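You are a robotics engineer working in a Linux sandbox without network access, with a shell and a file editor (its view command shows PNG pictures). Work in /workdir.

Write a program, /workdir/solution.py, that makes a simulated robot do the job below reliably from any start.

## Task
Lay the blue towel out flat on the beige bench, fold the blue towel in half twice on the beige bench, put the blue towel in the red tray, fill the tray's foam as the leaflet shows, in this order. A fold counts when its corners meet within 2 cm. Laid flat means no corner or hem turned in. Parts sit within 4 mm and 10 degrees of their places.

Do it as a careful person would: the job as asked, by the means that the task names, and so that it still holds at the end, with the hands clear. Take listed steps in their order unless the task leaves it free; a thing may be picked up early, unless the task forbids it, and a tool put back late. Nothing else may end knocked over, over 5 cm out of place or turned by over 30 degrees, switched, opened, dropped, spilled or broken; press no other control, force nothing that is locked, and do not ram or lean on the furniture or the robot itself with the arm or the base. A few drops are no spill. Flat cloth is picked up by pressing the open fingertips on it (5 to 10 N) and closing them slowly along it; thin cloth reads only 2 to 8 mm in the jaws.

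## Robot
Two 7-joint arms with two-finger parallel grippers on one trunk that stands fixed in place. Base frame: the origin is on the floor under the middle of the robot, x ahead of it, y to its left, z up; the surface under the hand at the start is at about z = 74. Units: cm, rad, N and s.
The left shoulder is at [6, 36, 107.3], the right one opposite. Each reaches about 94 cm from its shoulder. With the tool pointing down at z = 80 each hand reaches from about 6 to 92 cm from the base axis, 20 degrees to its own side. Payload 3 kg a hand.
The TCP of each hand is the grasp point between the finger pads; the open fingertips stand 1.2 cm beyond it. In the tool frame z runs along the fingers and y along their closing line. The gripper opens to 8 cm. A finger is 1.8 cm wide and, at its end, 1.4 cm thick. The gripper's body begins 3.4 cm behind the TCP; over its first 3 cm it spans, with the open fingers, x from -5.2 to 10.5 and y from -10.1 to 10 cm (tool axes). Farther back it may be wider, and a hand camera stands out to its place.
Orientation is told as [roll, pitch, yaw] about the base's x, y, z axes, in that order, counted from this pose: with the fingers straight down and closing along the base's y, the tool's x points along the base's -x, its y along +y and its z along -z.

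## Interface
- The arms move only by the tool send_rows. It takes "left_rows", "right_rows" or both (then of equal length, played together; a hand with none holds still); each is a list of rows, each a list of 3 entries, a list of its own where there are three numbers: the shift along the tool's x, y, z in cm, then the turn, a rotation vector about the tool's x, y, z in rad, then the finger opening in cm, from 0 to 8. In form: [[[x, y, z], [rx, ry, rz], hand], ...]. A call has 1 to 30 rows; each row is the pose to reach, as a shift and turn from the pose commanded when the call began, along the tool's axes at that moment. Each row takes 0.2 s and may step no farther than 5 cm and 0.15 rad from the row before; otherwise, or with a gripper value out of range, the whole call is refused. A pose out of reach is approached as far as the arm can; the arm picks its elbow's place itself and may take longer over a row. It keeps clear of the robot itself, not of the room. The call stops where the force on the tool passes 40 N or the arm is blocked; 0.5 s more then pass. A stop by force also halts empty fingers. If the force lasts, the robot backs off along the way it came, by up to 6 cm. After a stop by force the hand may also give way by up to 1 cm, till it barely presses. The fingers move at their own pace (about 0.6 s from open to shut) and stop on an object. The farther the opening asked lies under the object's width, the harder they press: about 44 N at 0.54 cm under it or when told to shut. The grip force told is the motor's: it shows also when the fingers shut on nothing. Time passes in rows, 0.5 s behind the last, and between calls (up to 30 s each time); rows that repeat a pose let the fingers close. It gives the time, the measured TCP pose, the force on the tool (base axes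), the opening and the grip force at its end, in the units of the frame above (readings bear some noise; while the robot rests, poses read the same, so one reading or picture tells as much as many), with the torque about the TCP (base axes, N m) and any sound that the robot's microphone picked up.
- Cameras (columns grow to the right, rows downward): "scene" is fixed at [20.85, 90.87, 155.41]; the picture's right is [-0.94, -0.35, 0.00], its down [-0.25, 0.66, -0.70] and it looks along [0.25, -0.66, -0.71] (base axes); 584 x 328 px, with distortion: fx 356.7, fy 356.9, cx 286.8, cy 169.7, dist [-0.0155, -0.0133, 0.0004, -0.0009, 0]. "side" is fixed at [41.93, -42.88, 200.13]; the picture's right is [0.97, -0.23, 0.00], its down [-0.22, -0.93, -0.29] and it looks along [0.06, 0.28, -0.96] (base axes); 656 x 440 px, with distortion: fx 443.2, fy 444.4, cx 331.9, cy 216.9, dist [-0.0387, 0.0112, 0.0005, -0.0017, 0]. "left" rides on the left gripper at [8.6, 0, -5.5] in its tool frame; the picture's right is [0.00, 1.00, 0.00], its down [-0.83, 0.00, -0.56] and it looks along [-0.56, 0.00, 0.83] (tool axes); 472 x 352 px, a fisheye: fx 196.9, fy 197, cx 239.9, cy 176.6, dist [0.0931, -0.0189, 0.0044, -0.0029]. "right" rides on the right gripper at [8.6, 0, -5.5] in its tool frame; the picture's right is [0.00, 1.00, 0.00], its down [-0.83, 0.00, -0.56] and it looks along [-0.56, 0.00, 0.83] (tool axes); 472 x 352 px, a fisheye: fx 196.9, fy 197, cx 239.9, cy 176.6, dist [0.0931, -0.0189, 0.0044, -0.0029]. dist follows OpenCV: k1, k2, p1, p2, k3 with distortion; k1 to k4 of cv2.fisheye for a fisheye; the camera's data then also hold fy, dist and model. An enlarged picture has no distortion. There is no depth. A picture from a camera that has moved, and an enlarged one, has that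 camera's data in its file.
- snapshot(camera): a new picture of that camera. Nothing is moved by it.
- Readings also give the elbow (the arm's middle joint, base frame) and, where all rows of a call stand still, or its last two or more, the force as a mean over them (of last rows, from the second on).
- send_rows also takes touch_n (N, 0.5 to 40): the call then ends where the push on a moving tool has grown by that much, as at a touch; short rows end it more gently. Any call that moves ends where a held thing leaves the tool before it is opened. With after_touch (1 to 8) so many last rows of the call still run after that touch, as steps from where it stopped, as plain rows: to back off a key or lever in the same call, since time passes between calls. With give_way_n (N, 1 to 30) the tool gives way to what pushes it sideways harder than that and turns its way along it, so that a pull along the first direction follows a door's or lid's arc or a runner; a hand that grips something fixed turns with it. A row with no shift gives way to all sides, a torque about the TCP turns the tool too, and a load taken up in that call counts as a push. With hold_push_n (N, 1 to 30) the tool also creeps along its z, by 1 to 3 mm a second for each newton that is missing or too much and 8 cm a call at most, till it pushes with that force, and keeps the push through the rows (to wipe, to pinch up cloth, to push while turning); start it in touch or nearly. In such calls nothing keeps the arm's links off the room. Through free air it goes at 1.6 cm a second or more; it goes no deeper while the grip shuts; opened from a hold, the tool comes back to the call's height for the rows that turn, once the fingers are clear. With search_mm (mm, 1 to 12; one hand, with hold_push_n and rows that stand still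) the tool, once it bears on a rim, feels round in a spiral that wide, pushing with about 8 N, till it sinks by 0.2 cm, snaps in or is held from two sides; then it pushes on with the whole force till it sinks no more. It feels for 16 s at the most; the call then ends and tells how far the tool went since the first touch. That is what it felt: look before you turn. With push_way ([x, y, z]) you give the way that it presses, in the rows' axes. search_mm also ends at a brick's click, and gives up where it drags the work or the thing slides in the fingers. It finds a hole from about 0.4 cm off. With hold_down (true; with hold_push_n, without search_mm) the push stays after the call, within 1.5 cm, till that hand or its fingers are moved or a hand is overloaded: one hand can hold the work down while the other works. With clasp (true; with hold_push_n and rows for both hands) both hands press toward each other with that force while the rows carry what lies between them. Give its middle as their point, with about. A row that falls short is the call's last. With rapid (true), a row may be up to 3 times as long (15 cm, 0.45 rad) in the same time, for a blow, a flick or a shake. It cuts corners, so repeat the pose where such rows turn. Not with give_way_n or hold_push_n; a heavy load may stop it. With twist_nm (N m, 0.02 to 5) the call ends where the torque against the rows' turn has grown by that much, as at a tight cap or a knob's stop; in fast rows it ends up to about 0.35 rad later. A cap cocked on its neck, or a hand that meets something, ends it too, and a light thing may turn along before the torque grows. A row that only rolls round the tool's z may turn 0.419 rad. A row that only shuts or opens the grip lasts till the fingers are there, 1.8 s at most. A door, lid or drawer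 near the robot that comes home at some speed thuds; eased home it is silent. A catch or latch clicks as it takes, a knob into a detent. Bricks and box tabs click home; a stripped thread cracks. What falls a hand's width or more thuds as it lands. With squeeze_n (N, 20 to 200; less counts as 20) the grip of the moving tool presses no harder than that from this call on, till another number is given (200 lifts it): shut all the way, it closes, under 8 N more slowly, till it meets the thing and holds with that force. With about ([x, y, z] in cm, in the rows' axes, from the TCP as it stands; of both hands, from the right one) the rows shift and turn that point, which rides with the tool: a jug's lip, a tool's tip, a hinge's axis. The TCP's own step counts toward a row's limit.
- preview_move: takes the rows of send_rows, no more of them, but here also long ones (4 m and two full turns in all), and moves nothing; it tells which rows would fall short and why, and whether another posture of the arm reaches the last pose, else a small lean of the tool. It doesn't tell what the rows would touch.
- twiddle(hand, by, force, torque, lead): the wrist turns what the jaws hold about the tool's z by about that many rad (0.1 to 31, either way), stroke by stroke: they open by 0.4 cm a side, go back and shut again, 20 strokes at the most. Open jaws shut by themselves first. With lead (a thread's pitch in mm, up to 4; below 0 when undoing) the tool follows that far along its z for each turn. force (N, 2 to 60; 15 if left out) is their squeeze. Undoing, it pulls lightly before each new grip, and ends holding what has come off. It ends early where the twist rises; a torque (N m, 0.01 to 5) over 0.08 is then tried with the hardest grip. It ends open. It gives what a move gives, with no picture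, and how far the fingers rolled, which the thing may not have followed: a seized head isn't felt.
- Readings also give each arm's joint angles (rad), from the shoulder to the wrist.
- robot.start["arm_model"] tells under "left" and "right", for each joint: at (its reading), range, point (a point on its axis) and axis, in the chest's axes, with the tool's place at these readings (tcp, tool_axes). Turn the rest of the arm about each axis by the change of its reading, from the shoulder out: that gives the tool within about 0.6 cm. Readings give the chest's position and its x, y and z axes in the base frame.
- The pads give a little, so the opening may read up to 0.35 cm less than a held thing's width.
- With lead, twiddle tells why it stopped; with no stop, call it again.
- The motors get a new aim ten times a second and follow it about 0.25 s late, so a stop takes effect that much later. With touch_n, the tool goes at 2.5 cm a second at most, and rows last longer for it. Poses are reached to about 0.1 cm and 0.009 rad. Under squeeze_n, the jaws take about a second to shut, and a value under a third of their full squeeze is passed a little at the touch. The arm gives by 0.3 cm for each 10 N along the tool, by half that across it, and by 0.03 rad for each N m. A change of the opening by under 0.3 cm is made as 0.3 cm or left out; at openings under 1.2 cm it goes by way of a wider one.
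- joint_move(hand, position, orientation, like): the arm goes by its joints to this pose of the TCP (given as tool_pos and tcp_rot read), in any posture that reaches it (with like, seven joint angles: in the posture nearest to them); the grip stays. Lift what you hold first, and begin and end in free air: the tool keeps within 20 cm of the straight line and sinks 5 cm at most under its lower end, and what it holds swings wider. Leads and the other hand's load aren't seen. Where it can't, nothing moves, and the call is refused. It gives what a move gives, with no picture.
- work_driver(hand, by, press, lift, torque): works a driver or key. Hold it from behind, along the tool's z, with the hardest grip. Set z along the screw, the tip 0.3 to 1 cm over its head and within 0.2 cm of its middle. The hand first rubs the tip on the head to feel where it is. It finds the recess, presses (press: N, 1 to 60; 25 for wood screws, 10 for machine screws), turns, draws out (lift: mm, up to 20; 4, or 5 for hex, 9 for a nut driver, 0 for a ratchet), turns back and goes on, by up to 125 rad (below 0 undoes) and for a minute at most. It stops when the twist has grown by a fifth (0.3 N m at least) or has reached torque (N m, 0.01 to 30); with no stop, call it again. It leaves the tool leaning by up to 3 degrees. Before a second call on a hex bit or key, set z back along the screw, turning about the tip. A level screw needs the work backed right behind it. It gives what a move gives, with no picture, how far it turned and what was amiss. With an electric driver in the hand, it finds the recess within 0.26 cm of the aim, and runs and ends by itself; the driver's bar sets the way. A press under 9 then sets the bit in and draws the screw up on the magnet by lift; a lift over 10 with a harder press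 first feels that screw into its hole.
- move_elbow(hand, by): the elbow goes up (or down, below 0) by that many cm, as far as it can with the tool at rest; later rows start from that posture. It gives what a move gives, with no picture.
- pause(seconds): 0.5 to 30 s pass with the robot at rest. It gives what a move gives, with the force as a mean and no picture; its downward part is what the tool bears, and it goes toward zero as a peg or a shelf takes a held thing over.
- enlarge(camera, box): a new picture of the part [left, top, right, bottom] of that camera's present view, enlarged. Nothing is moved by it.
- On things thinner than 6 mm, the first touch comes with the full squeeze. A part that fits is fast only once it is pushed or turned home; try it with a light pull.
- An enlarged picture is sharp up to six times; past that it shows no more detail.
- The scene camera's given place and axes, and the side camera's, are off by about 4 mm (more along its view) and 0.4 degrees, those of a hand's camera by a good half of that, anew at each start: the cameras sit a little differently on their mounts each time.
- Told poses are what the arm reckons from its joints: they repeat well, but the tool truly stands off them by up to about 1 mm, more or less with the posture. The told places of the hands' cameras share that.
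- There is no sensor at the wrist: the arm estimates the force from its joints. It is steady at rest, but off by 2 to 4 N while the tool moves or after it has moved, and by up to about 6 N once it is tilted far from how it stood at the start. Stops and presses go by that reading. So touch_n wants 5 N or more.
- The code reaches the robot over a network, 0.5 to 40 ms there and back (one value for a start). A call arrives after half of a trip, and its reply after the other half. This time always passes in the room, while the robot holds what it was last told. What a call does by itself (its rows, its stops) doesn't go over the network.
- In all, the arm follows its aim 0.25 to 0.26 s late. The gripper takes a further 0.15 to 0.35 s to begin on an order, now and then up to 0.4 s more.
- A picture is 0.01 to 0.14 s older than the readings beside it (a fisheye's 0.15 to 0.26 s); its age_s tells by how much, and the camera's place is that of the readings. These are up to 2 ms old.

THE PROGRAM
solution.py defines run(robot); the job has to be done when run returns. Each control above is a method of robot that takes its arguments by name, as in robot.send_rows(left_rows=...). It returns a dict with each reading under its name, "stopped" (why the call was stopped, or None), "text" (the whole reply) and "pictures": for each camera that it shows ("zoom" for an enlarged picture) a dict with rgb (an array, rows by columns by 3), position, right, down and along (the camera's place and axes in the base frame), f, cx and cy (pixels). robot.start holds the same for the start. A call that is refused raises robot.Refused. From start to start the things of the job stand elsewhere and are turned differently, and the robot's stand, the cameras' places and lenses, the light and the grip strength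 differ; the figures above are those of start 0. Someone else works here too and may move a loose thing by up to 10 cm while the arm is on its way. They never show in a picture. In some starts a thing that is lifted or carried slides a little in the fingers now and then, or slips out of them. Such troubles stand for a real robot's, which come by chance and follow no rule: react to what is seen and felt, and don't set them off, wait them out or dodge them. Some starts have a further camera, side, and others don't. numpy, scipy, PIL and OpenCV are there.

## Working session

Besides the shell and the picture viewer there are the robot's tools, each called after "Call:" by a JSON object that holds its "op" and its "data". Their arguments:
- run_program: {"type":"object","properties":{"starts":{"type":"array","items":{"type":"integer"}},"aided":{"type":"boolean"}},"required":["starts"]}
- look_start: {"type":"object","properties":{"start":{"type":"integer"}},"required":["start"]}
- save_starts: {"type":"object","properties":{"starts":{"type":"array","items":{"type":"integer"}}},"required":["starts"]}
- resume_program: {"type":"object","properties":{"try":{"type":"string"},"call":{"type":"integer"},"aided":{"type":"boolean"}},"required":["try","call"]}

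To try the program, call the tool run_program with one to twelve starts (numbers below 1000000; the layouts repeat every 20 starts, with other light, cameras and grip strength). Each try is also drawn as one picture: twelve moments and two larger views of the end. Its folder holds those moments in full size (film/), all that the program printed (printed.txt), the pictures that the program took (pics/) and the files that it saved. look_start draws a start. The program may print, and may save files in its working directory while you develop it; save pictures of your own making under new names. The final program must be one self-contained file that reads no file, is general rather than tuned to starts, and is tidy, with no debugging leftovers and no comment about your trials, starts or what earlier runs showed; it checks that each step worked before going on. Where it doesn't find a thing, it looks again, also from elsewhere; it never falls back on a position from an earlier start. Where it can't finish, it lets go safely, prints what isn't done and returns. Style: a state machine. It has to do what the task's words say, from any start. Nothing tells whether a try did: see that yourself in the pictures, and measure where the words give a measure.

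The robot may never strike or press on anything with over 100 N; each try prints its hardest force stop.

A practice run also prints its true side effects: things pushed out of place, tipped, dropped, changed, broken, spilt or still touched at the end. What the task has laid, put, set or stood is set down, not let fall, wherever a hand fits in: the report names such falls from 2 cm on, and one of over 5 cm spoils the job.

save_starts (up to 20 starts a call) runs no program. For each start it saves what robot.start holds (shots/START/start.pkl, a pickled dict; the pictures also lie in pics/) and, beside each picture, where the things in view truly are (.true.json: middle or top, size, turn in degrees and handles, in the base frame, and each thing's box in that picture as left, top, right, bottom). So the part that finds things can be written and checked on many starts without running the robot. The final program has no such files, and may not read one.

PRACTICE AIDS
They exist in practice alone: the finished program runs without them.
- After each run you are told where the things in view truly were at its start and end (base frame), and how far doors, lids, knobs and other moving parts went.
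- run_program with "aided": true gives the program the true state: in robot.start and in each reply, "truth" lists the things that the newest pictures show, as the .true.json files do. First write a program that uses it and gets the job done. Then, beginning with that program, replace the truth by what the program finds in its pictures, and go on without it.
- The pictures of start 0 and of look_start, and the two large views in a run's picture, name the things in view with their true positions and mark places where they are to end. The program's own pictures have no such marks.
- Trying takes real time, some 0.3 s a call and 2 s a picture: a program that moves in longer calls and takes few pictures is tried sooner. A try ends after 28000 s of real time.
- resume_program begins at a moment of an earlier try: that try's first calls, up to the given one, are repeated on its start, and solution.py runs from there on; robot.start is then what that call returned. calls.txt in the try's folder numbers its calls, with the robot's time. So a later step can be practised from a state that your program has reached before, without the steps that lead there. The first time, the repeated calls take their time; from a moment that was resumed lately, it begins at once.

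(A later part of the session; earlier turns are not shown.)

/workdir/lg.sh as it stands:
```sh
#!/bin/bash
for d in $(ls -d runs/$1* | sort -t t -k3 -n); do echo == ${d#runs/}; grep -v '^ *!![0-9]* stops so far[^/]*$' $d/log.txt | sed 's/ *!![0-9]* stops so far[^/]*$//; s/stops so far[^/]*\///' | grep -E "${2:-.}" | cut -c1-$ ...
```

View /workdir/runs/094_start270/film.png

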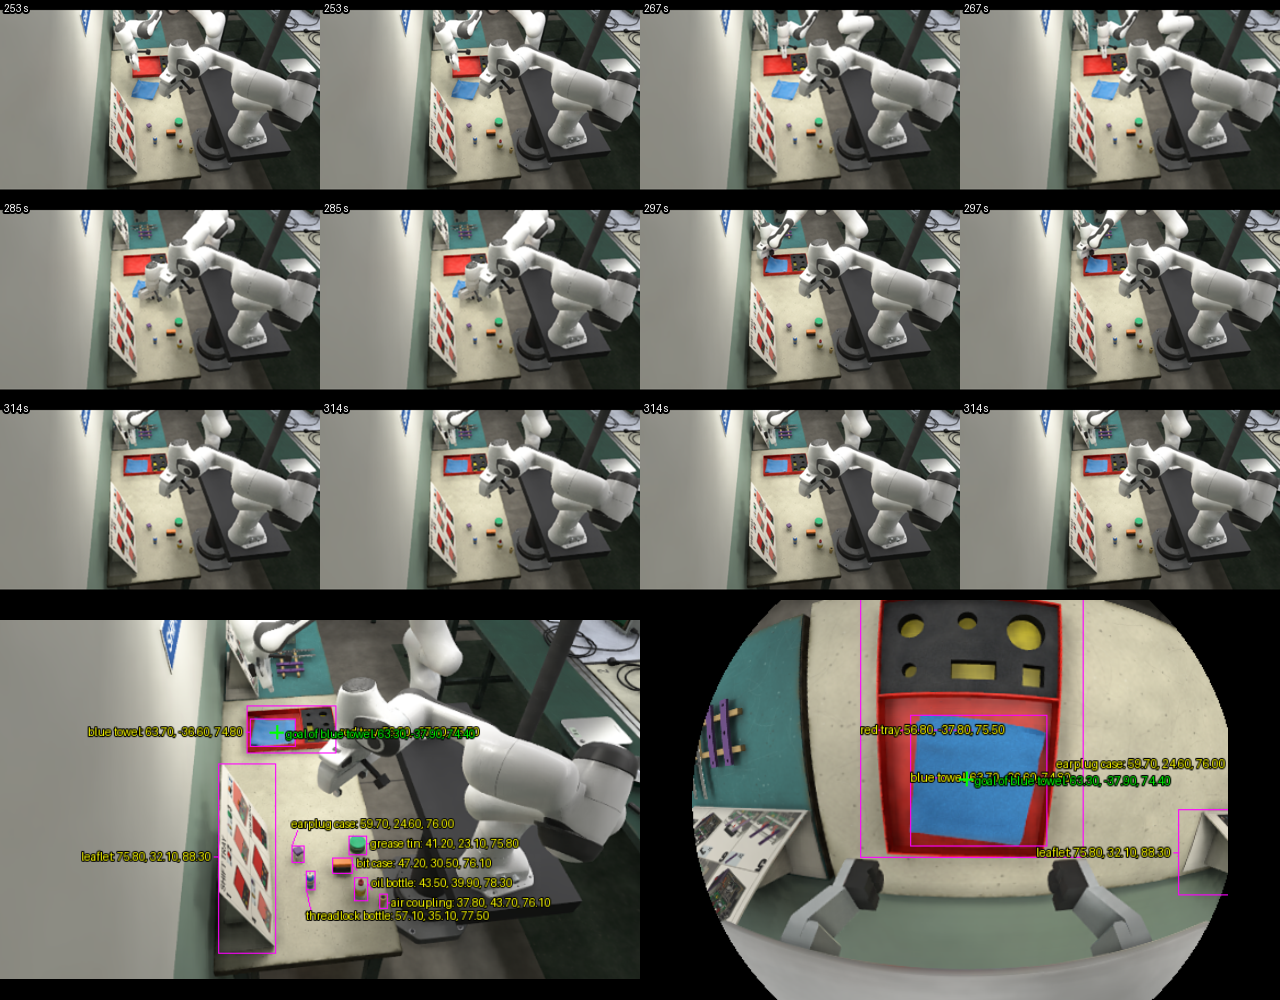

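```bash
cd /workdir; ./lg.sh 093 . 170 | cut -c1-170 | grep -v '^>> \(assess\|make_room\)' | head -330
```

```text
== 093_start303
>> survey @0 t0
>> clear @8 t8
  fallen ear [43.02 33.64 74.    0.13] 0.54 False
  fallen ear [46.81 38.22 74.   -1.49] 0.53 False
  fallen oil [56.71 30.07 74.   -0.28] 0.50 False
  fallen air [71.5  50.26 74.    0.84] 0.62 False
  fallen air [60.53 29.58 74.   -0.13] 0.53 False
take l oil 2.3 [62.4 28.9 78.3 -1.9  0.7 -0.2] 0.8 set 0.00 3.09
take l bit 1.4 [72.8 26.8 77.2 -0.2  0.   0. ] -3.1 set -0.06 2.18
[look0] #53 t93/165 (23.7 25.0 0.2) (31.2 18.7 1.2) (24.2 10.2 0.7) (11.8 31.4 0.1) 0.28 top 5.9 
   neat False [18.09 14.67] area 300 fill 1.131 gap 4.6 groove 18.2 15.8 c [19.73 10.5 ] -0.58
>> spread @53 t93
  hem -0.4 [array([15.7, 15.5,  1.3, -1.8, -0.2,  0.1]), array([15.4,  4.3,  1.3,  1.6,  0.2, -0. ])]
  press [(0.39, 9), (0.22, 6)] lifted [0.37, 0.24]
  span 22.5 [25 37]
[look0] #72 t137/336 (19.5 23.6 0.1) (35.9 11.1 0.1) (8.9 -1.4 0.1) (3.6 17.4 0.7) 0.62 top 5.0 
   neat False [27.72 24.37] area 677 fill 1.002 gap 5.4 groove 7.9 6.5 c [17.17  2.88] 0.59
>> spread @72 t137
>> shake_out @72 t137
  tip left [ 5.7 10.7  1.1 -1.3  0.   0. ]
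  press [(0.05, 0)] lifted [0.58]
[look0] #87 t175/444 (13.1 9.5 2.0) (26.0 22.0 0.8) (16.7 18.2 0.4) (2.7 -6.7 1.2) 0.31 top 4.6 
   neat False [12.04 25.84] area 335 fill 1.077 gap 4.8 groove 3.2 1.6 c [14.85 -4.98] -0.29
>> spread @87 t175
>> shake_out @87 t175
  tip right [26.4  6.8  1.1  1.7 -0.  -0. ]
  press [(0.27, 7)] lifted [0.95]
[look0] #107 t214/562 (11.9 15.2 0.1) (4.6 -2.3 0.1) (17.8 24.1 0.1) (36.9 21.4 1.1) 0.45 top 4.6 
   neat False [16.14 25.91] area 484 fill 1.157 gap 6.9 groove 0.6 0.3 c [18.55 -3.28] -0.38
>> spread @107 t214
  hem 2.6 [array([18.2,  9.3,  1.1, -2.4,  0. , -0. ]), array([  7. , -14.3,   1.1,   1.5,  -0. ,   0. ])]
  press [(0.44, 7), (0.25, 11)] lifted [0.0, 0.24]
  press [(0.47, 7)] lifted [0.37]
  span 26.0 [1 2 2 9]
  far left 301  far right 302
[look0] #132 t261/737 (24.5 -1.2 0.1) (-0.6 -3.4 -7.0) (-1.6 27.7 -10.2) (19.2 29.8 0.1) 0.74 top 0.8 
   neat False [24.07 32.31] area 774 fill 0.996 gap 1.7 groove 0.0 0.0 c [10.85  2.02] 0.11
>> draw_out @132 t261
  press [(0.23, 4), (0.11, 6)] drawn [array([-2.6,  3.4,  3.2]), array([-3.1,  3. ,  3. ])] -14.152661761960175
[look0] #139 t276/779 (36.4 -4.3 0.1) (2.7 -5.2 0.6) (1.7 28.1 0.1) (33.7 26.7 0.1) 1.0 top 1.0 
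   neat False [33.16 32.91] area 1088 fill 0.997 gap 1.7 groove 0.0 0.0 c [18.65 -0.24] 0.02
>> spread @139 t276
  hem 3.9 [array([ 3.7, 13.9,  1.1, -1.6,  0. , -0. ]), array([  4.2, -14.9,   1.1,   1.6,  -0. ,  -0. ])]
  press [(0.27, 4), (0.22, 12)] lifted [0.24, 0.24]
  span 30.0 [2 3 4 2 3 4 3 8]
  far left 329  far right 360
[look0] #163 t323/940 (26.9 -4.8 0.1) (-1.2 -4.4 -4.7) (-1.8 28.7 -5.0) (26.5 28.6 0.1) 0.89 top 0.7 
   neat False [27.96 33.02] area 924 fill 1.000 gap 0.5 groove 0.0 0.0 c [12.68 -0.07] 0.00
>> draw_out @163 t323
  press [(0.21, 2), (0.09, 7)] drawn [array([-0.9,  0.6,  2.5]), array([-5.7,  1.9,  2.5])] -14.5
[look0] #170 t338/974 (36.2 -4.6 0.1) (2.5 -4.7 0.1) (2.2 28.7 0.1) (35.2 28.6 0.1) 1.0 top 1.0 
   neat True [33.41 33.02] area 1102 fill 0.999 gap 0.7 groove 0.0 0.0 c [19.01 -0.14] 0.00
>> fold_once @170 t338
  place [9.1 7.9 2.6 2.9]
  press [(0.32, 3), (0.21, 7)] lifted [0.24, 0.24]
  span 31.2 [2 2 3 8]
  !!183 right hand: row 11 (row 11: the arm would meet the other arm; short by 1.5 cm and 0.0 rad)
Setback in 'fold_once': a move was cut short
[look0] #196 t394/1146 (-3.8 6.8 -0.1) (-3.3 8.3 0.6) (28.4 -2.2 0.7) (27.2 -3.2 0.1) 0.5 top 1.7 meet 1.6
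   neat False [33.23 16.57] area 549 fill 0.996 gap 0.9 groove 0.0 0.0 c [14.26 -2.56] -0.33
>> fold_twice @196 t394
  jut 3.10 edge -0.60
  press [(0.4, 3), (0.17, 4)]  press [(0.27, 6)] shut [0.24, 0.24] lifted [0.17, 0.24]
  corner [-0.23  0.04]
[look2] #216 t449/1413 (25.4 -3.3 2.8) (19.0 11.3 3.3) (28.0 -2.2 0.5) (27.2 -3.3 0.1) 0.26 top 3.5 meet 1.9
   neat False [16.46 16.5 ] area 270 fill 0.995 gap 1.4 groove 20.4 16.0 c [22.17 -5.52] -0.29
>> even_out @216 t449
  short [0.0, 0.0]
Setback in 'even_out': the second fold is not neat
[look0] #227 t464/1437 (25.4 -3.3 2.8) (19.0 11.3 3.3) (28.0 -2.2 0.5) (27.2 -3.3 0.1) 0.26 top 3.5 meet 1.9
   neat False [16.42 16.51] area 268 fill 0.989 gap 1.4 groove 15.9 13.0 c [22.15 -5.34] -0.29
>> shake_out @227 t464
  tip right [30.7 -0.9  1.1  2.  -0.  -0. ]
  press [(0.22, 6)] lifted [0.24]
[look0] #240 t499/1605 (18.0 -3.1 0.1) (9.2 2.7 4.1) (21.9 18.8 0.1) (23.0 19.6 0.1) 0.26 top 4.6 
   neat False [ 9.02 26.25] area 270 fill 1.141 gap 2.9 groove 13.5 11.4 c [14.54 -4.22] -0.36
Giving up on 'spread'.
>> tidy @240 t499
Not done: lay the towel flat; fold it twice; put it in the tray; fill the foam; put the tray back
[end] #240 t499/1605 (18.0 -3.1 0.1) (9.2 2.7 4.1) (21.9 18.8 0.1) (23.0 19.6 0.1) 0.26 top 4.6 
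   in tray [[-3.1, 15.4, 0.1], [-12.1, 21.1, 4.1], [0.3, 37.4, 0.1], [1.5, 38.2, 0.1]]
END tray [ 0.4 -7.1] -1.0 oil 97.92/-0.50/0 gre 75.40/-0.50/0 bit 63.92/-0.50/-89 thr 66.95/-0.50/0 air 91.12/-0.50/0 ear 58.72/-0.50/6
== 093_start304
>> survey @0 t0
>> clear @8 t7
take l bit 1.1 [68.9 24.3 77.2 -1.7  0.  -0. ] 1.6 set 0.09 5.38
take l gre 0.5 [65.2 15.5 78.   1.7 -0.3 -0. ] 0.3 set 0.13 4.77
[look0] #56 t103/184 (27.8 23.8 0.1) (33.8 15.9 1.3) (29.1 11.3 1.9) (17.8 33.0 0.2) 0.3 top 5.5 
   neat False [18.44 18.85] area 332 fill 0.956 gap 3.5 groove 17.6 16.2 c [24.04 10.04] -0.19
>> spread @56 t103
  hem 3.9 [array([19.5, 18.4,  1.1, -2. ,  0. , -0. ]), array([28.7,  0.8,  1.1,  1.4, -0. ,  0. ])]
  press [(0.29, 5), (0.3, 5)] lifted [0.25, 0.2]
  span 29.0 [ 3  2 -3 -1  0 -1  8]
  far left 282  far right 179
[look0] #79 t141/326 (25.8 29.8 0.5) (27.1 -3.6 0.1) (-2.4 -5.1 -4.8) (-1.6 27.9 -5.9) 0.87 top 0.6 
   neat False [27.96 32.73] area 914 fill 0.999 gap 0.8 groove 0.0 0.0 c [12.53  0.46] 0.03
>> draw_out @79 t141
  press [(0.22, 2), (0.23, 5)] drawn [array([-2.2,  0.3,  4.5]), array([-2.1, -0.1,  3. ])] -14.365208931239184
[look0] #86 t158/361 (34.8 28.9 0.8) (35.5 -4.4 0.1) (1.6 -5.2 0.1) (1.4 28.5 0.1) 1.0 top 0.8 
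   neat True [33.47 33.14] area 1112 fill 1.003 gap 0.3 groove 0.0 0.0 c [18.14 -0.2 ] 0.00
>> fold_once @86 t158
  place [10.   6.3  2.6  2.9]
  press [(0.28, 5), (0.31, 5)] lifted [0.25, 0.25]
  span 31.4 [1 1 0 9]
[look1] #104 t204/507 (-3.7 10.9 -0.5) (28.0 -0.8 0.1) (28.5 -0.8 0.2) (-3.4 10.4 -0.3) 0.52 top 1.2 meet 0.6
   neat True [33.94 16.7 ] area 567 fill 0.999 gap 0.6 groove 0.0 0.0 c [14.82  0.5 ] -0.35
>> fold_twice @104 t204
  jut 2.73 edge -0.89
  press [(0.46, 9), (0.24, 7)]  !!110 stopped in row 11 (right hand): the held thing left the tool
  press [(0.27, 8)]  !!116 stopped in row 8 (left hand): the held thing left the tool
  !!117 stopped in row 3 (left hand): the held thing left the tool
 shut [0.36, 0.36] lifted [0.2, 0.27]
  corner [-0.11 -0.12]
[look2] #127 t257/705 (26.2 -1.2 1.0) (28.0 -0.8 0.1) (28.2 -0.6 0.2) (27.8 -1.5 0.9) 0.28 top 1.7 MEET 2.1
   neat True [16.81 17.43] area 292 fill 0.998 gap 0.5 groove 0.5 0.0 c [22.69 -2.71] -0.34
>> even_out @127 t257
  short [0.0, 0.0]
>> stow @127 t257
  press [(0.46, 9), (0.33, 10)]  !!134 stopped in row 15 (right hand): the held thing left the tool
 shut 0.49 lifted [0.22]
[look2] #145 t304/914 (37.0 -15.2 0.5) (31.6 -8.1 0.7) (35.0 -9.8 0.5) (36.1 -11.4 0.6) 0.25 top 3.8 meet 3.7
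   neat False [16.9  17.14] area 281 fill 0.969 gap 4.0 groove 6.6 3.8 c [ 26.63 -28.75] -0.00
  inside 0.2 groove 2.6
>> settle @145 t304
  short [1.6500000000000006, 0.0]
  press [(0.28, 6)][look2] #152 t316/953 (37.0 -13.7 0.7) (31.6 -8.0 0.5) (35.0 -9.7 0.5) (36.2 -10.8 0.8) 0.24 top 3.9 MEET 7.9
   neat False [16.83 16.89] area 276 fill 0.971 gap 3.9 groove 4.2 2.8 c [ 26.68 -28.73] -0.01
  short [2.450000000000001, 0.0]
  press [(0.25, 7)][look2] #159 t330/996 (37.1 -12.4 1.0) (31.5 -7.9 0.5) (35.0 -9.6 0.5) (36.2 -10.1 0.9) 0.24 top 3.9 MEET 7.2
   neat False [16.85 16.44] area 272 fill 0.982 gap 3.8 groove 4.4 2.0 c [ 26.65 -28.13] -0.00
>> dock @159 t330
Not done: fill the foam; put the tray back
[end] #159 t330/996 (37.1 -12.4 1.0) (31.5 -7.9 0.5) (35.0 -9.6 0.5) (36.2 -10.1 0.9) 0.24 top 3.9 MEET 7.2
   in tray [[16.0, 6.4, 1.0], [10.3, 10.8, 0.5], [13.7, 9.1, 0.5], [15.1, 8.7, 0.9]]
END tray [ 0.5 -7. ] -1.0 oil 75.10/-0.50/0 gre 83.29/-0.50/0 bit 80.91/-0.50/-90 thr 82.32/-0.50/0 air 80.64/-0.50/0 ear 58.68/-0.50/-16
== 093_start308
>> survey @0 t0
>> clear @8 t7
  fallen air [41.6  56.62 74.   -0.43] 0.50 False
  fallen oil [42.53 51.96 74.    1.36] 0.56 False
  fallen oil [42.44 51.99 74.    1.34] 0.56 False
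  fallen ear [49.23 24.91 74.    1.18] 0.55 False
  fallen air [45.57 32.39 74.    1.64] 0.73 False
  fallen ear [49.17 24.91 74.    1.17] 0.54 False
take l thr 0.1 [67.6 16.1 78.   0.3  0.1 -0.3] -1.0 set -0.02 2.19
  !!29 left hand: row 1 (row 1: joint 5, 6 at its end; short by 2.1 cm and 0.0 rad)
Setback in 'clear': a move was cut short
  !!31 left hand: row 1 (row 1: joint 5, 6 at its end; short by 2.2 cm and 0.017 rad)
>> clear @33 t43
  !!34 left hand: row 1 (row 1: joint 5, 6 at its end; short by 3.2 cm and 0.017 rad)
  fallen air [45.16 55.76 74.    3.11] 0.50 False
  fallen oil [42.32 52.02 74.    1.33] 0.56 False
  fallen oil [42.42 52.   74.    1.34] 0.56 False
  fallen ear [49.06 25.   74.    1.12] 0.55 False
  fallen air [45.56 32.39 74.    1.63] 0.73 False
  fallen ear [49.12 24.95 74.    1.14] 0.54 False
  fallen air [46.3  33.31 74.    2.98] 0.54 False
  fallen air [44.68 35.23 74.   -0.97] 0.68 False
  fallen air [44.57 35.33 74.   -0.97] 0.67 False
take l ear 0.8 [50.9 28.2 77.  -0.5  0.   0. ] 0.0 set -0.10 2.55
[look0] #81 t121/224 (21.1 19.3 0.1) (23.2 9.8 1.6) (20.4 7.0 1.5) (11.9 27.5 0.1) 0.28 top 6.0 
   neat False [17.24 18.31] area 307 fill 0.972 gap 3.7 groove 20.2 17.5 c [15.38  5.61] -0.34
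>> spread @81 t121
  hem 2.9 [array([12.6, 14.7,  1.1, -2.5,  0. , -0. ]), array([19.8, -3.4,  1.3,  1.4,  0.2, -0.1])]
  press [(0.25, 7), (0.28, 13)] lifted [0.27, 0.19]
  span 28.0 [ 0  1  2  2  4 14]
  far left 410  far right 309
[look0] #103 t159/378 (23.0 32.0 0.2) (25.7 -1.2 0.1) (-2.3 -3.4 -6.5) (-0.5 27.5 -6.5) 0.8 top 0.5 
   neat False [26.05 33.03] area 859 fill 0.998 gap 1.0 groove 0.0 0.0 c [11.47  2.13] 0.07
>> draw_out @103 t159
  press [(0.21, 3), (0.22, 5)] drawn [array([-1.9,  2.6,  1.9]), array([-4.6,  0.5,  3.6])] -14.5
[look0] #110 t174/410 (34.8 29.2 0.1) (35.2 -4.1 0.1) (1.5 -4.6 0.1) (1.5 28.8 0.1) 0.99 top 0.6 
   neat True [33.53 33.39] area 1119 fill 1.000 gap 0.5 groove 0.0 0.0 c [17.88  0.15] 0.00
>> fold_once @110 t174
  place [1.3 1.6 1.2 3.3]
  press [(0.3, 5), (0.33, 4)]  !!114 stopped in row 3 (right hand):  limit at 40 N
  !!115 stopped in row 3 (right hand):  limit at 40 N
  !!116 stopped in row 3 (right hand):  limit at 40 N
  !!117 stopped in row 1 (right hand):  limit at 40 N
  !!119 stopped in row 1 (right hand):  limit at 40 N
 lifted [0.29, 0.29]
  span 31.6 [1 3 3 8]
[look1] #133 t218/556 (28.5 -2.1 1.9) (-3.5 7.6 -0.2) (-3.3 8.1 -0.5) (28.2 -0.4 1.2) 0.52 top 1.9 meet 1.7
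   neat True [33.99 16.76] area 570 fill 1.001 gap 0.5 groove 0.0 0.0 c [14.65 -1.59] -0.31
>> fold_twice @133 t218
  jut 2.43 edge -1.13
  press [(0.33, 7), (0.17, 10)]  !!139 stopped in row 12 (right hand): the held thing left the tool
  !!144 stopped in row 5 (left hand):  limit at 40 N
  press [(0.23, 8)]  !!146 stopped in row 2 (left hand):  limit at 40 N
 shut [0.34, 0.29] lifted [0.17, 0.21]
  corner [0.17 0.42]
  !!154 right hand: row 1 (row 1: joint 3, 6 at its end; short by 3.9 cm and 0.0 rad)
Setback in 'fold_twice': a move was cut short
  !!158 right hand: row 1 (row 1: joint 3, 6 at its end; short by 2.0 cm and 0.017 rad)
  !!161 right hand: row 1 (row 1: joint 3, 6 at its end; short by 2.3 cm and 0.0 rad)
[look0] #165 t292/807 (28.0 -2.2 0.6) (28.5 -2.3 0.8) (21.4 0.8 0.6) (27.9 -0.2 0.4) 0.27 top 2.6 MEET 7.7
   neat False [17.14 17.1 ] area 291 fill 0.993 gap 0.7 groove 4.0 3.5 c [22.75 -4.19] -0.29
>> shake_out @165 t292
  tip left [19.9  3.6  1.1 -1.1  0.   0. ]
  press [(0.1, -1)] lifted [0.17]
[look0] #179 t325/923 (15.6 17.4 0.1) (13.9 14.4 0.4) (11.9 9.5 1.7) (13.8 15.1 0.1) 0.22 top 3.9 meet 2.9
   neat False [12.33 19.34] area 237 fill 0.995 gap 2.6 groove 3.6 1.6 c [11.61 -7.08] -0.55
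>> spread @179 t325
  hem 1.9 [array([15.4,  3.1,  1.1, -1.2,  0. ,  0. ]), array([  8.5, -15.3,   1.1,   1.7,  -0. ,  -0. ])]
  press [(0.5, 11), (0.37, 10)]  !!184 stopped in row 3 (left hand): the held thing left the tool
  !!185 stopped in row 4 (right hand):  limit at 40 N
  !!186 stopped in row 2 (right hand):  limit at 40 N
  !!187 stopped in row 1 (right hand):  limit at 40 N
  !!188 stopped in row 1 (right hand):  limit at 40 N
  !!189 stopped in row 1 (right hand):  limit at 40 N
  !!190 stopped in row 1 (right hand):  limit at 40 N
  !!191 stopped in row 1 (right hand):  limit at 40 N
 lifted [0.15, 0.3]
  span 24.5 [ 4  7 18]
  far left 0  far right 0
[look0] #205 t366/1124 (6.5 23.6 0.1) (19.1 9.5 0.1) (10.5 7.1 0.5) (5.2 20.2 0.1) 0.27 top 4.6 
   neat False [16.08 16.21] area 299 fill 1.149 gap 2.7 groove 5.9 4.0 c [ 7.87 -6.39] -0.42
>> shake_out @205 t366
  tip left [ 6.2  9.7  1.1 -1.   0.   0. ]
  press [(0.22, 6)] lifted [0.13]
[look0] #219 t408/1298 (4.0 -1.9 0.8) (20.5 25.1 2.1) (26.9 28.7 0.1) (14.9 12.9 0.1) 0.36 top 2.9 
   neat False [11.25 33.83] area 383 fill 1.008 gap 3.8 groove 12.0 9.9 c [18.96 -1.24] -0.51
>> spread @219 t408
  hem 3.1 [array([21.9, 11. ,  1.1, -2.1,  0. , -0. ]), array([  7.4, -13.8,   1.1,   0.8,  -0. ,   0. ])]
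  !!223 stopped in row 5 (right hand):  limit at 40 N
  !!224 stopped in row 1 (right hand):  limit at 46 N
  !!225 stopped in row 1 (right hand):  limit at 40 N
  press [(0.55, 15), (0.31, 6)]  !!227 stopped in row 1 (right hand):  limit at 40 N
 lifted [0.27, 0.23]
  span 30.0 [2 3 1 2 1 1 2 2]
  far left 56  far right 47
[look0] #249 t446/1490 (3.3 -4.3 0.1) (4.0 26.6 4.2) (7.7 35.6 0.1) (24.9 15.5 0.1) 0.49 top 4.2 
   neat False [21.46 22.22] area 534 fill 1.120 gap 7.8 groove 14.9 13.5 c [10.24  3.11] -0.78
>> spread @249 t446
  hem 3.4 [array([23.6,  2.8,  1.1, -2.3,  0. , -0. ]), array([  5.7, -15. ,   1.1,   1.9,  -0. ,  -0. ])]
  !!253 stopped in row 5 (right hand):  limit at 40 N
  press [(0.26, 6), (0.31, 3)]  !!255 stopped in row 1 (right hand):  limit at 40 N
  !!256 stopped in row 3 (right hand):  limit at 40 N
  !!257 stopped in row 1 (right hand):  limit at 40 N
  !!258 stopped in row 3 (right hand):  limit at 40 N
  !!259 stopped in row 1 (right hand):  limit at 40 N
  !!260 stopped in row 2 (right hand):  limit at 40 N
  !!261 stopped in row 2 (right hand):  limit at 40 N
  !!262 stopped in row 1 (right hand):  limit at 40 N
 lifted [0.27, 0.23]
  span 27.0 [ 0  1  0  4 12]
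  far left 408  far right 374
[look0] #278 t489/1691 (-2.8 -0.5 -9.4) (22.4 -2.9 0.1) (23.2 30.6 0.7) (-4.2 28.5 -7.7) 0.76 top 1.3 
   neat False [24.73 32.61] area 804 fill 0.998 gap 0.8 groove 0.0 0.0 c [10.84  2.12] -0.02
>> draw_out @278 t489
  press [(0.2, 9), (0.23, 7)] drawn [array([-2.2,  1. ,  6.9]), array([-4.3, -0.9,  4.3])] -14.30556517224285
[look0] #285 t505/1733 (1.4 -4.5 0.2) (34.9 -4.7 0.1) (34.9 28.8 0.3) (1.8 27.7 1.8) 1.0 top 1.8 
   neat True [33.58 33.18] area 1113 fill 0.999 gap 0.5 groove 0.0 0.0 c [17.78 -0.01] 0.00
>> fold_once @285 t505
  place [1.2 1.2 1.8 3.8]
  press [(0.3, 12), (0.31, 6)]  !!289 stopped in row 4 (right hand):  limit at 40 N
  !!290 stopped in row 4 (right hand):  limit at 40 N
  !!291 stopped in row 1 (right hand):  limit at 40 N
 lifted [0.25, 0.25]
  span 31.4 [0 2 1 6]
[look1] #306 t553/1940 (-2.9 7.4 -1.0) (-3.1 6.9 -0.9) (29.2 -1.6 0.4) (28.0 1.0 0.1) 0.51 top 1.5 meet 2.9
   neat True [33.72 16.86] area 567 fill 0.997 gap 1.2 groove 0.0 0.0 c [14.65 -1.77] -0.25
>> fold_twice @306 t553
  jut 2.06 edge -1.03
  press [(0.33, 4), (0.23, 6)]  press [(0.23, 3)]  !!317 stopped in row 11 (left hand): the held thing left the tool
 shut [0.21, 0.29] lifted [0.21, 0.23]
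  corner [0.02 0.57]
  !!324 right hand: row 4 (row 4: joint 3, 6 at its end; short by 0.6 cm and 0.017 rad)
  !!325 right hand: row 1 (row 1: joint 3, 6 at its end; short by 2.0 cm and 0.017 rad)
Setback in 'fold_twice': a move was cut short
  !!329 right hand: row 1 (row 1: joint 3, 6 at its end; short by 2.1 cm and 0.0 rad)
  !!332 right hand: row 1 (row 1: joint 3, 6 at its end; short by 3.2 cm and 0.0 rad)
[look0] #336 t623/2205 (16.7 13.7 1.2) (28.2 -0.2 1.5) (28.8 -1.1 0.6) (28.0 1.1 0.1) 0.27 top 4.0 meet 1.3
   neat False [16.67 17.06] area 283 fill 0.995 gap 0.7 groove 13.0 11.4 c [22.75 -3.43] -0.22
>> shake_out @336 t623
  tip left [19.   4.2  1.1 -1.   0.   0. ]
  press [(0.18, 5)] lifted [0.21]
[look0] #350 t658/2355 (18.2 5.5 0.1) (20.0 8.8 0.1) (21.0 11.5 0.1) (11.0 11.7 1.1) 0.24 top 6.2 meet 3.7
   neat False [15.42 17.27] area 269 fill 1.011 gap 3.9 groove 8.8 6.8 c [12.71 -8.87] -0.18
>> spread @350 t658
  hem 2.7 [array([20.6, -2.9,  1.3, -1.4, -0.2, -0. ]), array([  8.7, -16.7,   1.3,   1.7,  -0.2,  -0. ])]
  press [(0.44, 10), (0.39, 16)] lifted [0.19, 0.27]
  span 27.0 [ 2  1  3  7 11]
  far left 27  far right 26
[look0] #372 t704/2588 (19.0 -0.8 0.1) (24.1 6.2 0.1) (5.2 26.6 0.1) (15.4 9.5 0.7) 0.37 top 3.7 
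   neat False [16.96 23.39] area 411 fill 1.037 gap 6.0 groove 9.8 7.7 c [10.24 -4.5 ] 0.87
Giving up on 'spread'.
>> tidy @372 t704
Not done: lay the towel flat; fold it twice; put it in the tray; fill the foam; put the tray back
[end] #372 t704/2588 (19.0 -0.8 0.1) (24.1 6.2 0.1) (5.2 26.6 0.1) (15.4 9.5 0.7) 0.37 top 3.7 
   in tray [[-2.1, 17.6, 0.1], [2.9, 24.7, 0.1], [-16.4, 44.7, 0.1], [-5.9, 27.8, 0.7]]
END tray [ 0.3 -6.9] -1.0 oil 94.93/-0.50/0 gre 67.42/-0.50/0 bit 78.87/-0.50/85 thr 94.13/-0.50/0 air 72.45/-0.50/0 ear 63.59/-0.50/1
== 093_start311
>> survey @0 t0
>> clear @8 t9
take l thr 3.0 [33.4  8.5 77.8 -0.7  0.   0. ] -0.3 set -0.04 2.19
[look0] #42 t64/109 (27.1 18.3 0.1) (31.0 12.1 1.5) (21.8 6.7 0.1) (15.8 29.5 0.1) 0.31 top 5.7 
   neat False [19.21 17.15] area 340 fill 1.033 gap 2.0 groove 14.9 13.5 c [20.77  6.29] -0.22
>> spread @42 t64
  hem 3.2 [array([17. , 15.4,  1.1, -2.2,  0. , -0. ]), array([21.3, -3. ,  1.1,  1.2, -0. ,  0. ])]
  press [(0.26, 7), (0.25, 6)] lifted [0.24, 0.24]
  span 29.0 [-2  0  1  0  1  2 12]
  far left 356  far right 199
[look0] #65 t104/266 (24.1 30.6 0.4) (26.5 -2.5 0.1) (-1.7 -4.8 -5.5) (-1.2 27.9 -7.5) 0.83 top 0.6 
   neat False [26.5  32.81] area 870 fill 1.001 gap 1.1 groove 0.0 0.0 c [12.19  1.12] 0.06
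>> draw_out @65 t104
  press [(0.19, 5), (0.19, 6)] drawn [array([-2.6, -0.4,  4.1]), array([-3.8,  0.9,  7.9])] -14.40737913510307
[look0] #72 t120/301 (35.2 28.7 0.3) (35.6 -4.4 0.1) (1.6 -5.0 0.1) (1.8 28.6 0.1) 1.0 top 0.6 
   neat True [33.24 33.21] area 1103 fill 0.999 gap 0.5 groove 0.0 0.0 c [18.51 -0.17] -0.00
>> fold_once @72 t120
  place [ 3.9  2.3 13.6  2.1]
  press [(0.3, 9), (0.25, 35)]  !!76 stopped in row 1 (right hand):  limit at 40 N
  !!77 stopped in row 2 (right hand):  limit at 40 N
  !!78 stopped in row 4 (right hand):  limit at 40 N
  !!79 stopped in row 3 (right hand):  limit at 40 N
  !!80 stopped in row 1 (right hand):  limit at 40 N
 lifted [0.24, 0.16]
  span 31.4 [ 0 -1 -1  3]
[look1] #94 t167/485 (-3.5 22.1 -0.5) (28.3 15.5 0.1) (28.8 10.7 0.1) (-2.6 21.4 0.2) 0.5 top 2.0 meet 4.8
   neat False [33.55 16.24] area 537 fill 0.986 gap 2.2 groove 0.0 0.0 c [15.4  11.63] -0.35
Setback in 'fold_once': the first fold is not neat
[look0] #106 t183/505 (-3.5 22.1 -0.5) (28.3 15.5 0.1) (28.8 10.7 0.1) (-2.6 21.4 0.2) 0.5 top 2.0 meet 4.8
   neat False [33.48 16.21] area 535 fill 0.986 gap 2.2 groove 0.0 0.0 c [15.38 11.58] -0.35
>> spread @106 t183
  hem 2.5 [array([ 4.3, 23. ,  1.1, -1.9,  0. , -0. ]), array([31.4, 10.7,  1.1,  1.9, -0. , -0. ])]
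  press [(0.3, 10), (0.34, 7)] lifted [0.68, 0.24]
  span 29.0 [2 0 1 0 2 2 9]
  far left 0  far right 0
[look0] #130 t230/676 (7.8 29.5 0.1) (20.6 -0.6 1.0) (13.2 -6.7 0.9) (8.2 25.3 0.1) 0.44 top 3.8 
```

```bash
cd /workdir; ./lg.sh 093_start311 . 150 | grep -v '^>> \(assess\|make_room\)' | tail -n +32 | grep -v 'limit at 40' | head -70;  ./lg.sh 093_start315 . 150 | grep -v '^>> \(assess\|make_room\)\|fallen'; ./lg.sh 093_start317 . 150 | grep -v '^>> \(assess\|make_room\)\|fallen'
```

```text
>> spread @106 t183
  hem 2.5 [array([ 4.3, 23. ,  1.1, -1.9,  0. , -0. ]), array([31.4, 10.7,  1.1,  1.9, -0. , -0. ])]
  press [(0.3, 10), (0.34, 7)] lifted [0.68, 0.24]
  span 29.0 [2 0 1 0 2 2 9]
  far left 0  far right 0
[look0] #130 t230/676 (7.8 29.5 0.1) (20.6 -0.6 1.0) (13.2 -6.7 0.9) (8.2 25.3 0.1) 0.44 top 3.8 
   neat False [15.27 29.05] area 472 fill 1.064 gap 2.9 groove 16.1 14.8 c [10.33 -1.72] 0.27
>> spread @130 t230
  hem 4.0 [array([ 8.5, 14.7,  1.1, -0.9,  0. ,  0. ]), array([ 19.6, -11. ,   1.1,   1.7,  -0. ,  -0. ])]
  press [(0.32, 8), (0.24, 4)] lifted [0.24, 0.19]
  span 30.0 [ 0  1 -1  0  1  1  1  2]
  far left 333  far right 331
[look0] #154 t273/833 (-3.0 28.8 -5.8) (-1.2 -4.8 -6.7) (25.3 -6.0 0.5) (26.0 27.5 1.0) 0.85 top 1.0 
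   neat False [26.78 33.14] area 890 fill 1.003 gap 0.4 groove 0.0 0.0 c [12.46 -0.77] -0.03
>> draw_out @154 t273
  press [(0.18, 5), (0.22, 6)] drawn [array([-3.6,  0.2,  6.1]), array([-2.8, -1.7,  6.1])] -13.5
[look0] #161 t288/873 (1.8 28.8 0.8) (1.8 -4.8 0.1) (35.5 -4.9 0.6) (35.3 28.6 0.9) 1.0 top 0.9 
   neat True [33.47 33.17] area 1114 fill 1.004 gap 0.3 groove 0.0 0.0 c [18.49 -0.06] 0.00
>> fold_once @161 t288
  place [ 3.9  2.3 13.6  2.1]
 lifted [0.24, 0.0]
 lifted [0.24]
  span 31.4 [0 0 0 5]
[look1] #197 t346/1082 (-3.3 21.8 -0.4) (28.2 9.9 0.1) (28.4 10.0 0.1) (-3.0 22.5 -0.5) 0.52 top 1.2 meet 0.8
   neat True [33.48 16.78] area 562 fill 1.000 gap 0.5 groove 0.0 0.0 c [15.42 11.48] -0.36
>> fold_twice @197 t346
  jut 2.15 edge -0.61
  press [(0.32, 10), (0.15, 7)]  !!203 stopped in row 13 (right hand): the held thing left the tool
  press [(0.25, 9)]  !!209 stopped in row 9 (left hand): the held thing left the tool
 shut [0.22, 0.35] lifted [0.22, 0.3]
  corner [-0.16 -0.07]
[look2] #219 t397/1337 (28.3 9.4 1.2) (27.8 10.1 0.2) (28.4 10.0 0.1) (27.4 11.0 1.4) 0.27 top 2.4 MEET 1.8
   neat False [17.17 16.79] area 289 fill 1.001 gap 1.1 groove 8.0 5.8 c [24.01  8.25] -0.37
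>> even_out @219 t397
  short [1.2000000000000002, 0.0]
  press [(0.21, 5)][look2] #226 t409/1374 (28.8 9.2 0.1) (27.8 10.0 0.3) (28.4 10.0 0.1) (28.4 10.6 1.5) 0.27 top 2.6 MEET 1.5
   neat True [17.06 16.9 ] area 288 fill 1.000 gap 1.1 groove 2.4 0.6 c [24.15  8.12] -0.36
  short [0.0, 0.0]
>> stow @226 t409
  press [(0.45, 9), (0.34, 7)] shut 0.7 lifted [0.35]
  !!239 right hand: row 5 (row 5: joint 1, 7 at its end; short by 1.1 cm and 0.017 rad)
Setback in 'stow': a move was cut short
[look0] #251 t462/1668 (18.2 4.5 0.1) (18.4 5.0 0.2) (19.1 4.5 0.4) (15.5 5.3 0.1) 0.26 top 3.0 MEET 3.7
   neat False [16.05 17.95] area 284 fill 0.987 gap 1.2 groove 0.0 0.0 c [ 7.77 -3.34] 0.49
>> shake_out @251 t462
  tip left [10.5  4.7  1.3 -1.9 -0.2  0.1]
  press [(0.25, 9)]  !!260 stopped in row 3 (left hand): the held thing left the tool
 lifted [0.0]
  press [(0.34, 10)] lifted [0.0]
  press [(0.45, 11)] lifted [0.19]
[look0] #277 t516/1905 (18.0 30.1 0.2) (25.3 18.7 0.4) (15.4 6.1 1.1) (11.8 15.6 3.1) 0.4 top 4.5 
   neat False [15.88 26.25] area 425 fill 1.020 gap 4.7 groove 21.4 19.0 c [15.28  0.17] -0.22
>> spread @277 t516
  hem 3.5 [array([24.4,  4.7,  1.1, -1.6,  0. , -0. ]), array([  8.4, -13.4,   1.1,   0.7,  -0. ,   0. ])]
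  !!285 stopped in row 1 (right hand):  limit at 44 N
  !!287 stopped in row 1 (right hand):  limit at 43 N
 lifted [0.24, 0.41]
  span 30.0 [ 1 -1  1  0  1  2  2  6]
  far left 117  far right 91
[look0] #308 t562/2150 (20.0 13.9 0.5) (-3.9 29.4 -7.5) (-1.8 3.3 -24.7) (5.4 0.2 0.1) 0.43 top 1.5 
   neat False [17.3 22.1] area 420 fill 1.098 gap 5.1 groove 0.1 0.0 c [ 6.64 -3.27] -0.51
>> spread @308 t562
>> shake_out @308 t562
  tip right [17.9  1.2  1.1  1.8 -0.  -0. ]
 lifted [0.0]
 lifted [0.0]
 lifted [0.0]
Setback in 'shake_out': a hand missed the towel
[look0] #358 t620/2319 (19.3 14.2 0.3) (-2.6 30.1 -7.5) (-1.7 3.0 -24.8) (5.4 0.2 0.1) 0.42 top 1.4 
   neat False [16.91 22.29] area 414 fill 1.098 gap 4.8 groove 0.0 0.0 c [ 6.47 -3.14] -0.50
== 093_start315
>> survey @0 t0
>> clear @8 t7
take l bit 2.6 [47.  32.1 77.2 -1.1  0.3  0.1] 1.6 Setback in 'clear': the bit case is not in the fingers
>> clear @23 t27
take l bit 1.1 [39.4 34.2 77.2 -1.2  0.3  0.1] 1.6 set -0.01 5.38
[look0] #61 t97/164 (23.2 16.7 0.1) (27.2 11.6 1.4) (18.4 5.4 0.1) (10.9 28.1 0.1) 0.32 top 6.2 
   neat False [19.54 16.96] area 348 fill 1.050 gap 2.7 groove 21.3 19.1 c [16.34  5.93] -0.22
>> spread @61 t97
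  hem 3.3 [array([11.5, 14.5,  1.1, -2. ,  0. , -0. ]), array([18.7, -4.3,  1.3,  2.6,  0.1,  0.2])]
  press [(0.23, 7), (0.29, 8)] lifted [0.25, 0.25]
  span 28.0 [-2  0 -2 -1  0  4]
  far left 334  far right 315
[look0] #83 t138/306 (25.2 30.6 0.6) (25.9 -2.8 0.1) (-1.0 -3.6 -6.3) (-0.8 29.2 -6.4) 0.83 top 0.6 
   neat False [26.75 33.07] area 886 fill 1.001 gap 0.3 groove 0.0 0.0 c [11.98  1.72] 0.02
>> draw_out @83 t138
  press [(0.19, 6), (0.21, 4)] drawn [array([-1.6,  1.9,  6.3]), array([-0.6, -0.3,  3.7])] -14.5
[look0] #90 t154/341 (34.7 28.7 0.5) (35.2 -4.6 0.1) (1.4 -5.2 0.1) (1.2 28.1 0.1) 0.98 top 0.9 
   neat True [33.52 33.18] area 1113 fill 1.001 gap 0.6 groove 0.0 0.0 c [17.82 -0.21] -0.00
>> fold_once @90 t154
  place [3.6 6.8 2.6 2.9]
  press [(0.3, 8), (0.3, 9)] lifted [0.29, 0.29]
  span 31.4 [0 0 0 5]
[look1] #108 t198/482 (28.0 -0.9 1.2) (-3.5 10.5 -0.1) (-3.5 10.8 -0.2) (28.2 -0.6 0.6) 0.52 top 1.2 meet 0.3
   neat True [33.65 16.73] area 564 fill 1.003 gap 0.3 groove 0.0 0.0 c [14.94  0.46] -0.35
>> fold_twice @108 t198
  jut 2.54 edge -1.00
  press [(0.32, 8), (0.22, 6)]  press [(0.26, 8)]  !!119 stopped in row 9 (left hand): the held thing left the tool
 shut [0.02, 0.36] lifted [0.02, 0.34]
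Setback in 'fold_twice': a hand missed the towel's end
[look0] #132 t253/654 (28.0 -0.7 1.2) (-3.4 10.6 0.5) (-3.1 10.9 -0.1) (28.0 -0.5 0.6) 0.51 top 2.0 meet 0.4
   neat False [33.36 16.64] area 551 fill 0.992 gap 1.4 groove 0.0 0.0 c [14.83  0.23] -0.34
>> spread @132 t253
  hem 3.7 [array([ 3.7, 10.4,  1.1, -1.7,  0. , -0. ]), array([32.3,  1.9,  1.1,  1.2, -0. ,  0. ])]
  press [(0.27, 12), (0.28, 9)]  !!137 stopped in row 3 (right hand): the held thing left the tool
 lifted [1.26, 0.73]
  span 27.0 [1 0 0 0 6]
  far left 0  far right 0
[look0] #155 t297/823 (10.2 -5.7 0.1) (11.1 27.6 0.1) (16.8 27.8 0.1) (12.2 -4.6 0.1) 0.37 top 3.4 meet 5.7
   neat False [11.85 32.79] area 401 fill 1.032 gap 1.3 groove 13.0 11.6 c [ 8.02 -0.33] -0.05
>> spread @155 t297
  hem 3.0 [array([15.3, 14.5,  1.1, -2. ,  0. , -0. ]), array([ 11.7, -14.4,   1.1,   1.4,  -0. ,   0. ])]
  press [(0.31, 11), (0.37, 14)]  !!160 stopped in row 4 (right hand): the held thing left the tool
 lifted [0.25, 0.25]
  span 30.0 [-1 -1 -2 -1 -2 -1 -1  5]
  far left 257  far right 373
[look0] #181 t343/979 (25.9 -4.9 0.1) (25.5 28.7 0.1) (-2.4 28.3 -6.3) (-2.8 -4.7 -6.1) 0.85 top 0.5 
   neat False [27.07 33.  ] area 891 fill 0.997 gap 0.4 groove 0.0 0.0 c [12.06 -0.19] 0.01
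>> draw_out @181 t343
  press [(0.18, 6), (0.21, 6)] drawn [array([-2.2,  2. ,  5.9]), array([-1.4, -0.1,  5.1])] -14.5
[look0] #188 t358/1013 (35.2 -4.8 0.1) (35.2 28.7 0.1) (1.8 28.7 1.1) (1.9 -4.6 1.2) 1.0 top 1.4 
   neat True [33.54 33.  ] area 1106 fill 1.000 gap 0.3 groove 0.0 0.0 c [18.02 -0.14] -0.00
>> fold_once @188 t358
  place [3.6 6.8 2.6 2.9]
  press [(0.3, 8), (0.3, 9)] lifted [0.25, 0.25]
  span 31.1 [ 1  1 -1  3]
[look1] #206 t398/1170 (-3.5 10.6 -0.4) (28.0 -1.0 0.1) (28.5 -0.7 0.1) (-2.9 10.7 -1.0) 0.52 top 1.3 meet 0.6
   neat True [33.5  16.83] area 564 fill 0.999 gap 0.6 groove 0.0 0.0 c [14.74  0.29] -0.35
>> fold_twice @206 t398
  jut 2.45 edge -1.10
  press [(0.3, 8), (0.2, 6)]  press [(0.25, 11)]  !!217 stopped in row 11 (left hand):  limit at 40 N
 shut [0.59, 0.23] lifted [0.25, 0.23]
  corner [ 0.12 -0.32]
[look2] #228 t442/1389 (26.8 -1.7 0.1) (27.9 -0.9 0.1) (28.5 -0.7 0.1) (17.9 14.0 2.2) 0.26 top 2.2 meet 1.4
   neat False [16.8 17.1] area 287 fill 0.999 gap 0.9 groove 15.9 13.5 c [23.08 -2.63] -0.37
>> even_out @228 t442
  short [0.0, 0.0]
Setback in 'even_out': the second fold is not neat
[look0] #239 t457/1414 (26.8 -1.7 0.1) (27.9 -0.9 0.1) (28.5 -0.7 0.1) (17.9 14.0 2.2) 0.26 top 2.2 meet 1.4
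   neat False [16.73 17.06] area 284 fill 0.996 gap 0.8 groove 14.1 12.0 c [23.16 -2.63] -0.37
>> shake_out @239 t457
  tip left [20.7  5.6  1.1 -1.3  0.   0. ]
  press [(0.23, 8)] lifted [0.23]
[look0] #253 t497/1602 (21.9 7.0 0.1) (25.2 8.3 0.1) (23.9 7.9 0.1) (18.7 1.8 0.1) 0.21 top 4.2 meet 2.2
   neat False [13.04 17.  ] area 223 fill 1.005 gap 4.2 groove 11.9 10.4 c [14.39 -8.85] -0.22
>> spread @253 t497
  hem 2.1 [array([23.4, -4.3,  1.1, -1.9,  0. , -0. ]), array([  9.9, -16.6,   1.1,   1.6,  -0. ,   0. ])]
  press [(0.39, 11), (0.59, 15)] lifted [0.84, 0.29]
  span 22.5 [ 3 15]
[look0] #270 t529/1771 (22.2 8.8 0.1) (5.8 25.4 0.1) (7.5 23.5 0.1) (16.7 0.1 1.5) 0.29 top 4.4 
   neat False [14.24 20.79] area 321 fill 1.084 gap 4.3 groove 10.1 7.4 c [ 8.41 -2.22] 0.77
>> spread @270 t529
  hem 1.7 [array([ 3. ,  4.9,  1.1, -3.1,  0. , -0. ]), array([18.3, -9.8,  1.1,  1.8, -0. , -0. ])]
  press [(0.39, 10), (0.53, 13)] lifted [0.34, 0.25]
  span 30.0 [-2 -1 -1 -1 -1  1  1  2]
  far left 13  far right 10
[look0] #297 t573/1982 (24.9 17.8 0.1) (0.5 30.3 0.1) (23.1 20.2 0.1) (1.4 -1.0 2.1) 0.4 top 4.7 
   neat False [17.18 23.12] area 432 fill 1.088 gap 7.0 groove 2.8 1.8 c [9.71 1.94] -0.63
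>> shake_out @297 t573
  tip right [22.7  5.4  1.1  1.7 -0.  -0. ]
  press [(0.25, 6)] lifted [0.0]
  press [(0.36, 8)] lifted [0.34]
[look0] #316 t615/2146 (10.6 -1.8 0.3) (11.5 16.3 0.1) (8.6 4.9 3.5) (18.1 10.9 0.1) 0.26 top 5.5 
   neat False [12.19 22.62] area 279 fill 1.013 gap 3.7 groove 15.8 12.5 c [13.35 -4.72] -0.43
Giving up on 'spread'.
>> tidy @316 t615
Not done: lay the towel flat; fold it twice; put it in the tray; fill the foam; put the tray back
[end] #316 t615/2146 (10.6 -1.8 0.3) (11.5 16.3 0.1) (8.6 4.9 3.5) (18.1 10.9 0.1) 0.26 top 5.5 
   in tray [[-10.6, 16.5, 0.3], [-10.0, 34.6, 0.1], [-12.7, 23.2, 3.5], [-3.3, 29.3, 0.1]]
END tray [ 0.4 -7. ] -1.0 oil 86.99/-0.50/0 gre 80.12/-0.50/0 bit 85.39/-0.50/-89 thr 65.69/-0.50/0 air 79.59/-0.50/0 ear 57.11/-0.50/11
== 093_start317
>> survey @0 t0
>> clear @8 t7
take l thr 2.2 [39.1 27.7 77.6 -0.3  0.1  0.3] 0.0 set -0.01 2.26
take l air 1.2 [33.3 14.3 77.2 -0.8  0.2  0.2] 0.5 set -0.11 2.05
[look0] #52 t85/143 (31.7 18.9 0.1) (40.2 14.6 1.9) (36.4 5.2 0.1) (15.2 20.8 0.1) 0.34 top 6.0 
   neat False [20.45 17.16] area 370 fill 1.054 gap 2.6 groove 16.9 15.2 c [27.6   1.64] 0.39
>> spread @52 t85
  hem 3.8 [array([18. ,  6.8,  1.1, -1.5,  0. ,  0. ]), array([35. , -5.7,  1.1,  1.8, -0. , -0. ])]
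  press [(0.3, 7), (0.28, 7)] lifted [0.24, 0.26]
  span 28.0 [1 0 2 2 2 9]
  far left 328  far right 405
[look0] #74 t123/284 (23.0 32.4 0.3) (27.1 -0.9 0.1) (-1.8 -4.3 -4.9) (-0.7 27.6 -8.0) 0.83 top 0.6 
   neat False [26.77 32.97] area 884 fill 1.002 gap 1.6 groove 0.0 0.0 c [12.07  1.96] 0.11
>> draw_out @74 t123
  press [(0.2, 6), (0.23, 6)] drawn [array([-6.2,  2.9,  9.1]), array([-4.3,  1.5,  5.2])] -14.485149465617265
[look0] #81 t139/318 (34.5 29.2 0.4) (35.2 -4.2 0.1) (1.4 -4.7 0.1) (1.5 28.5 0.1) 1.0 top 0.8 
   neat True [33.55 33.23] area 1112 fill 0.998 gap 0.6 groove 0.0 0.0 c [18.32 -0.08] -0.00
>> fold_once @81 t139
  place [1.2 2.5 1.6 2.8]
  press [(0.3, 9), (0.3, 9)] lifted [0.26, 0.3]
  span 31.4 [0 1 2 6]
  !!97 stopped in row 8 (right hand):  limit at 40 N
Setback in 'fold_once': a move was cut short
[look0] #108 t200/486 (28.2 -2.1 0.7) (-3.3 9.3 0.1) (-3.2 9.8 0.0) (28.6 -1.4 0.1) 0.52 top 1.5 meet 0.8
   neat False [33.73 16.76] area 567 fill 1.002 gap 0.3 groove 0.0 0.0 c [15.3  -0.75] -0.35
>> fold_twice @108 t200
  jut 2.64 edge -0.77
  press [(0.34, 10), (0.22, 8)]  press [(0.25, 10)]  !!119 stopped in row 9 (left hand): the held thing left the tool
  !!120 stopped in row 3 (left hand): the held thing left the tool
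 shut [0.55, 0.32] lifted [0.22, 0.31]
  corner [0.23 0.73]
  !!129 right hand: row 1 (row 1: joint 3, 6 at its end; short by 2.8 cm and 0.0 rad)
Setback in 'fold_twice': a move was cut short
  !!133 right hand: row 1 (row 1: joint 3, 6 at its end; short by 2.4 cm and 0.0 rad)
  !!136 right hand: row 1 (row 1: joint 3, 6 at its end; short by 3.4 cm and 0.0 rad)
[look0] #140 t265/670 (27.7 -1.7 0.4) (28.8 -1.7 0.3) (27.1 -1.0 1.0) (28.7 -1.4 0.1) 0.26 top 2.2 MEET 1.8
   neat False [16.69 16.81] area 280 fill 0.998 gap 0.4 groove 0.1 0.0 c [23.5  -3.58] -0.32
>> stow @140 t265
  press [(0.45, 14), (0.34, 11)]  !!147 stopped in row 13 (right hand): the held thing left the tool
 shut 1.4 lifted [1.37]
[look2] #159 t306/839 (35.0 -9.2 0.5) (34.9 -11.0 0.7) (35.4 -13.6 0.8) (32.2 -7.9 0.8) 0.26 top 3.0 MEET 6.5
   neat False [15.91 18.45] area 291 fill 0.992 gap 1.1 groove 1.9 1.3 c [ 27.37 -29.32] -0.08
  inside 0.2 groove 1.2
>> settle @159 t306
  short [0.0, 0.0]
>> dock @159 t306
Not done: fill the foam; put the tray back
[end] #159 t306/839 (35.0 -9.2 0.5) (34.9 -11.0 0.7) (35.4 -13.6 0.8) (32.2 -7.9 0.8) 0.26 top 3.0 MEET 6.5
   in tray [[14.2, 9.3, 0.5], [14.2, 7.5, 0.7], [14.7, 5.0, 0.8], [11.5, 10.6, 0.8]]
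END tray [ 0.1 -6.8] -1.0 oil 78.87/-0.50/0 gre 68.67/-0.50/0 bit 80.18/-0.50/-89 thr 65.06/-0.50/0 air 91.25/-0.50/0 ear 54.22/-0.50/16
```

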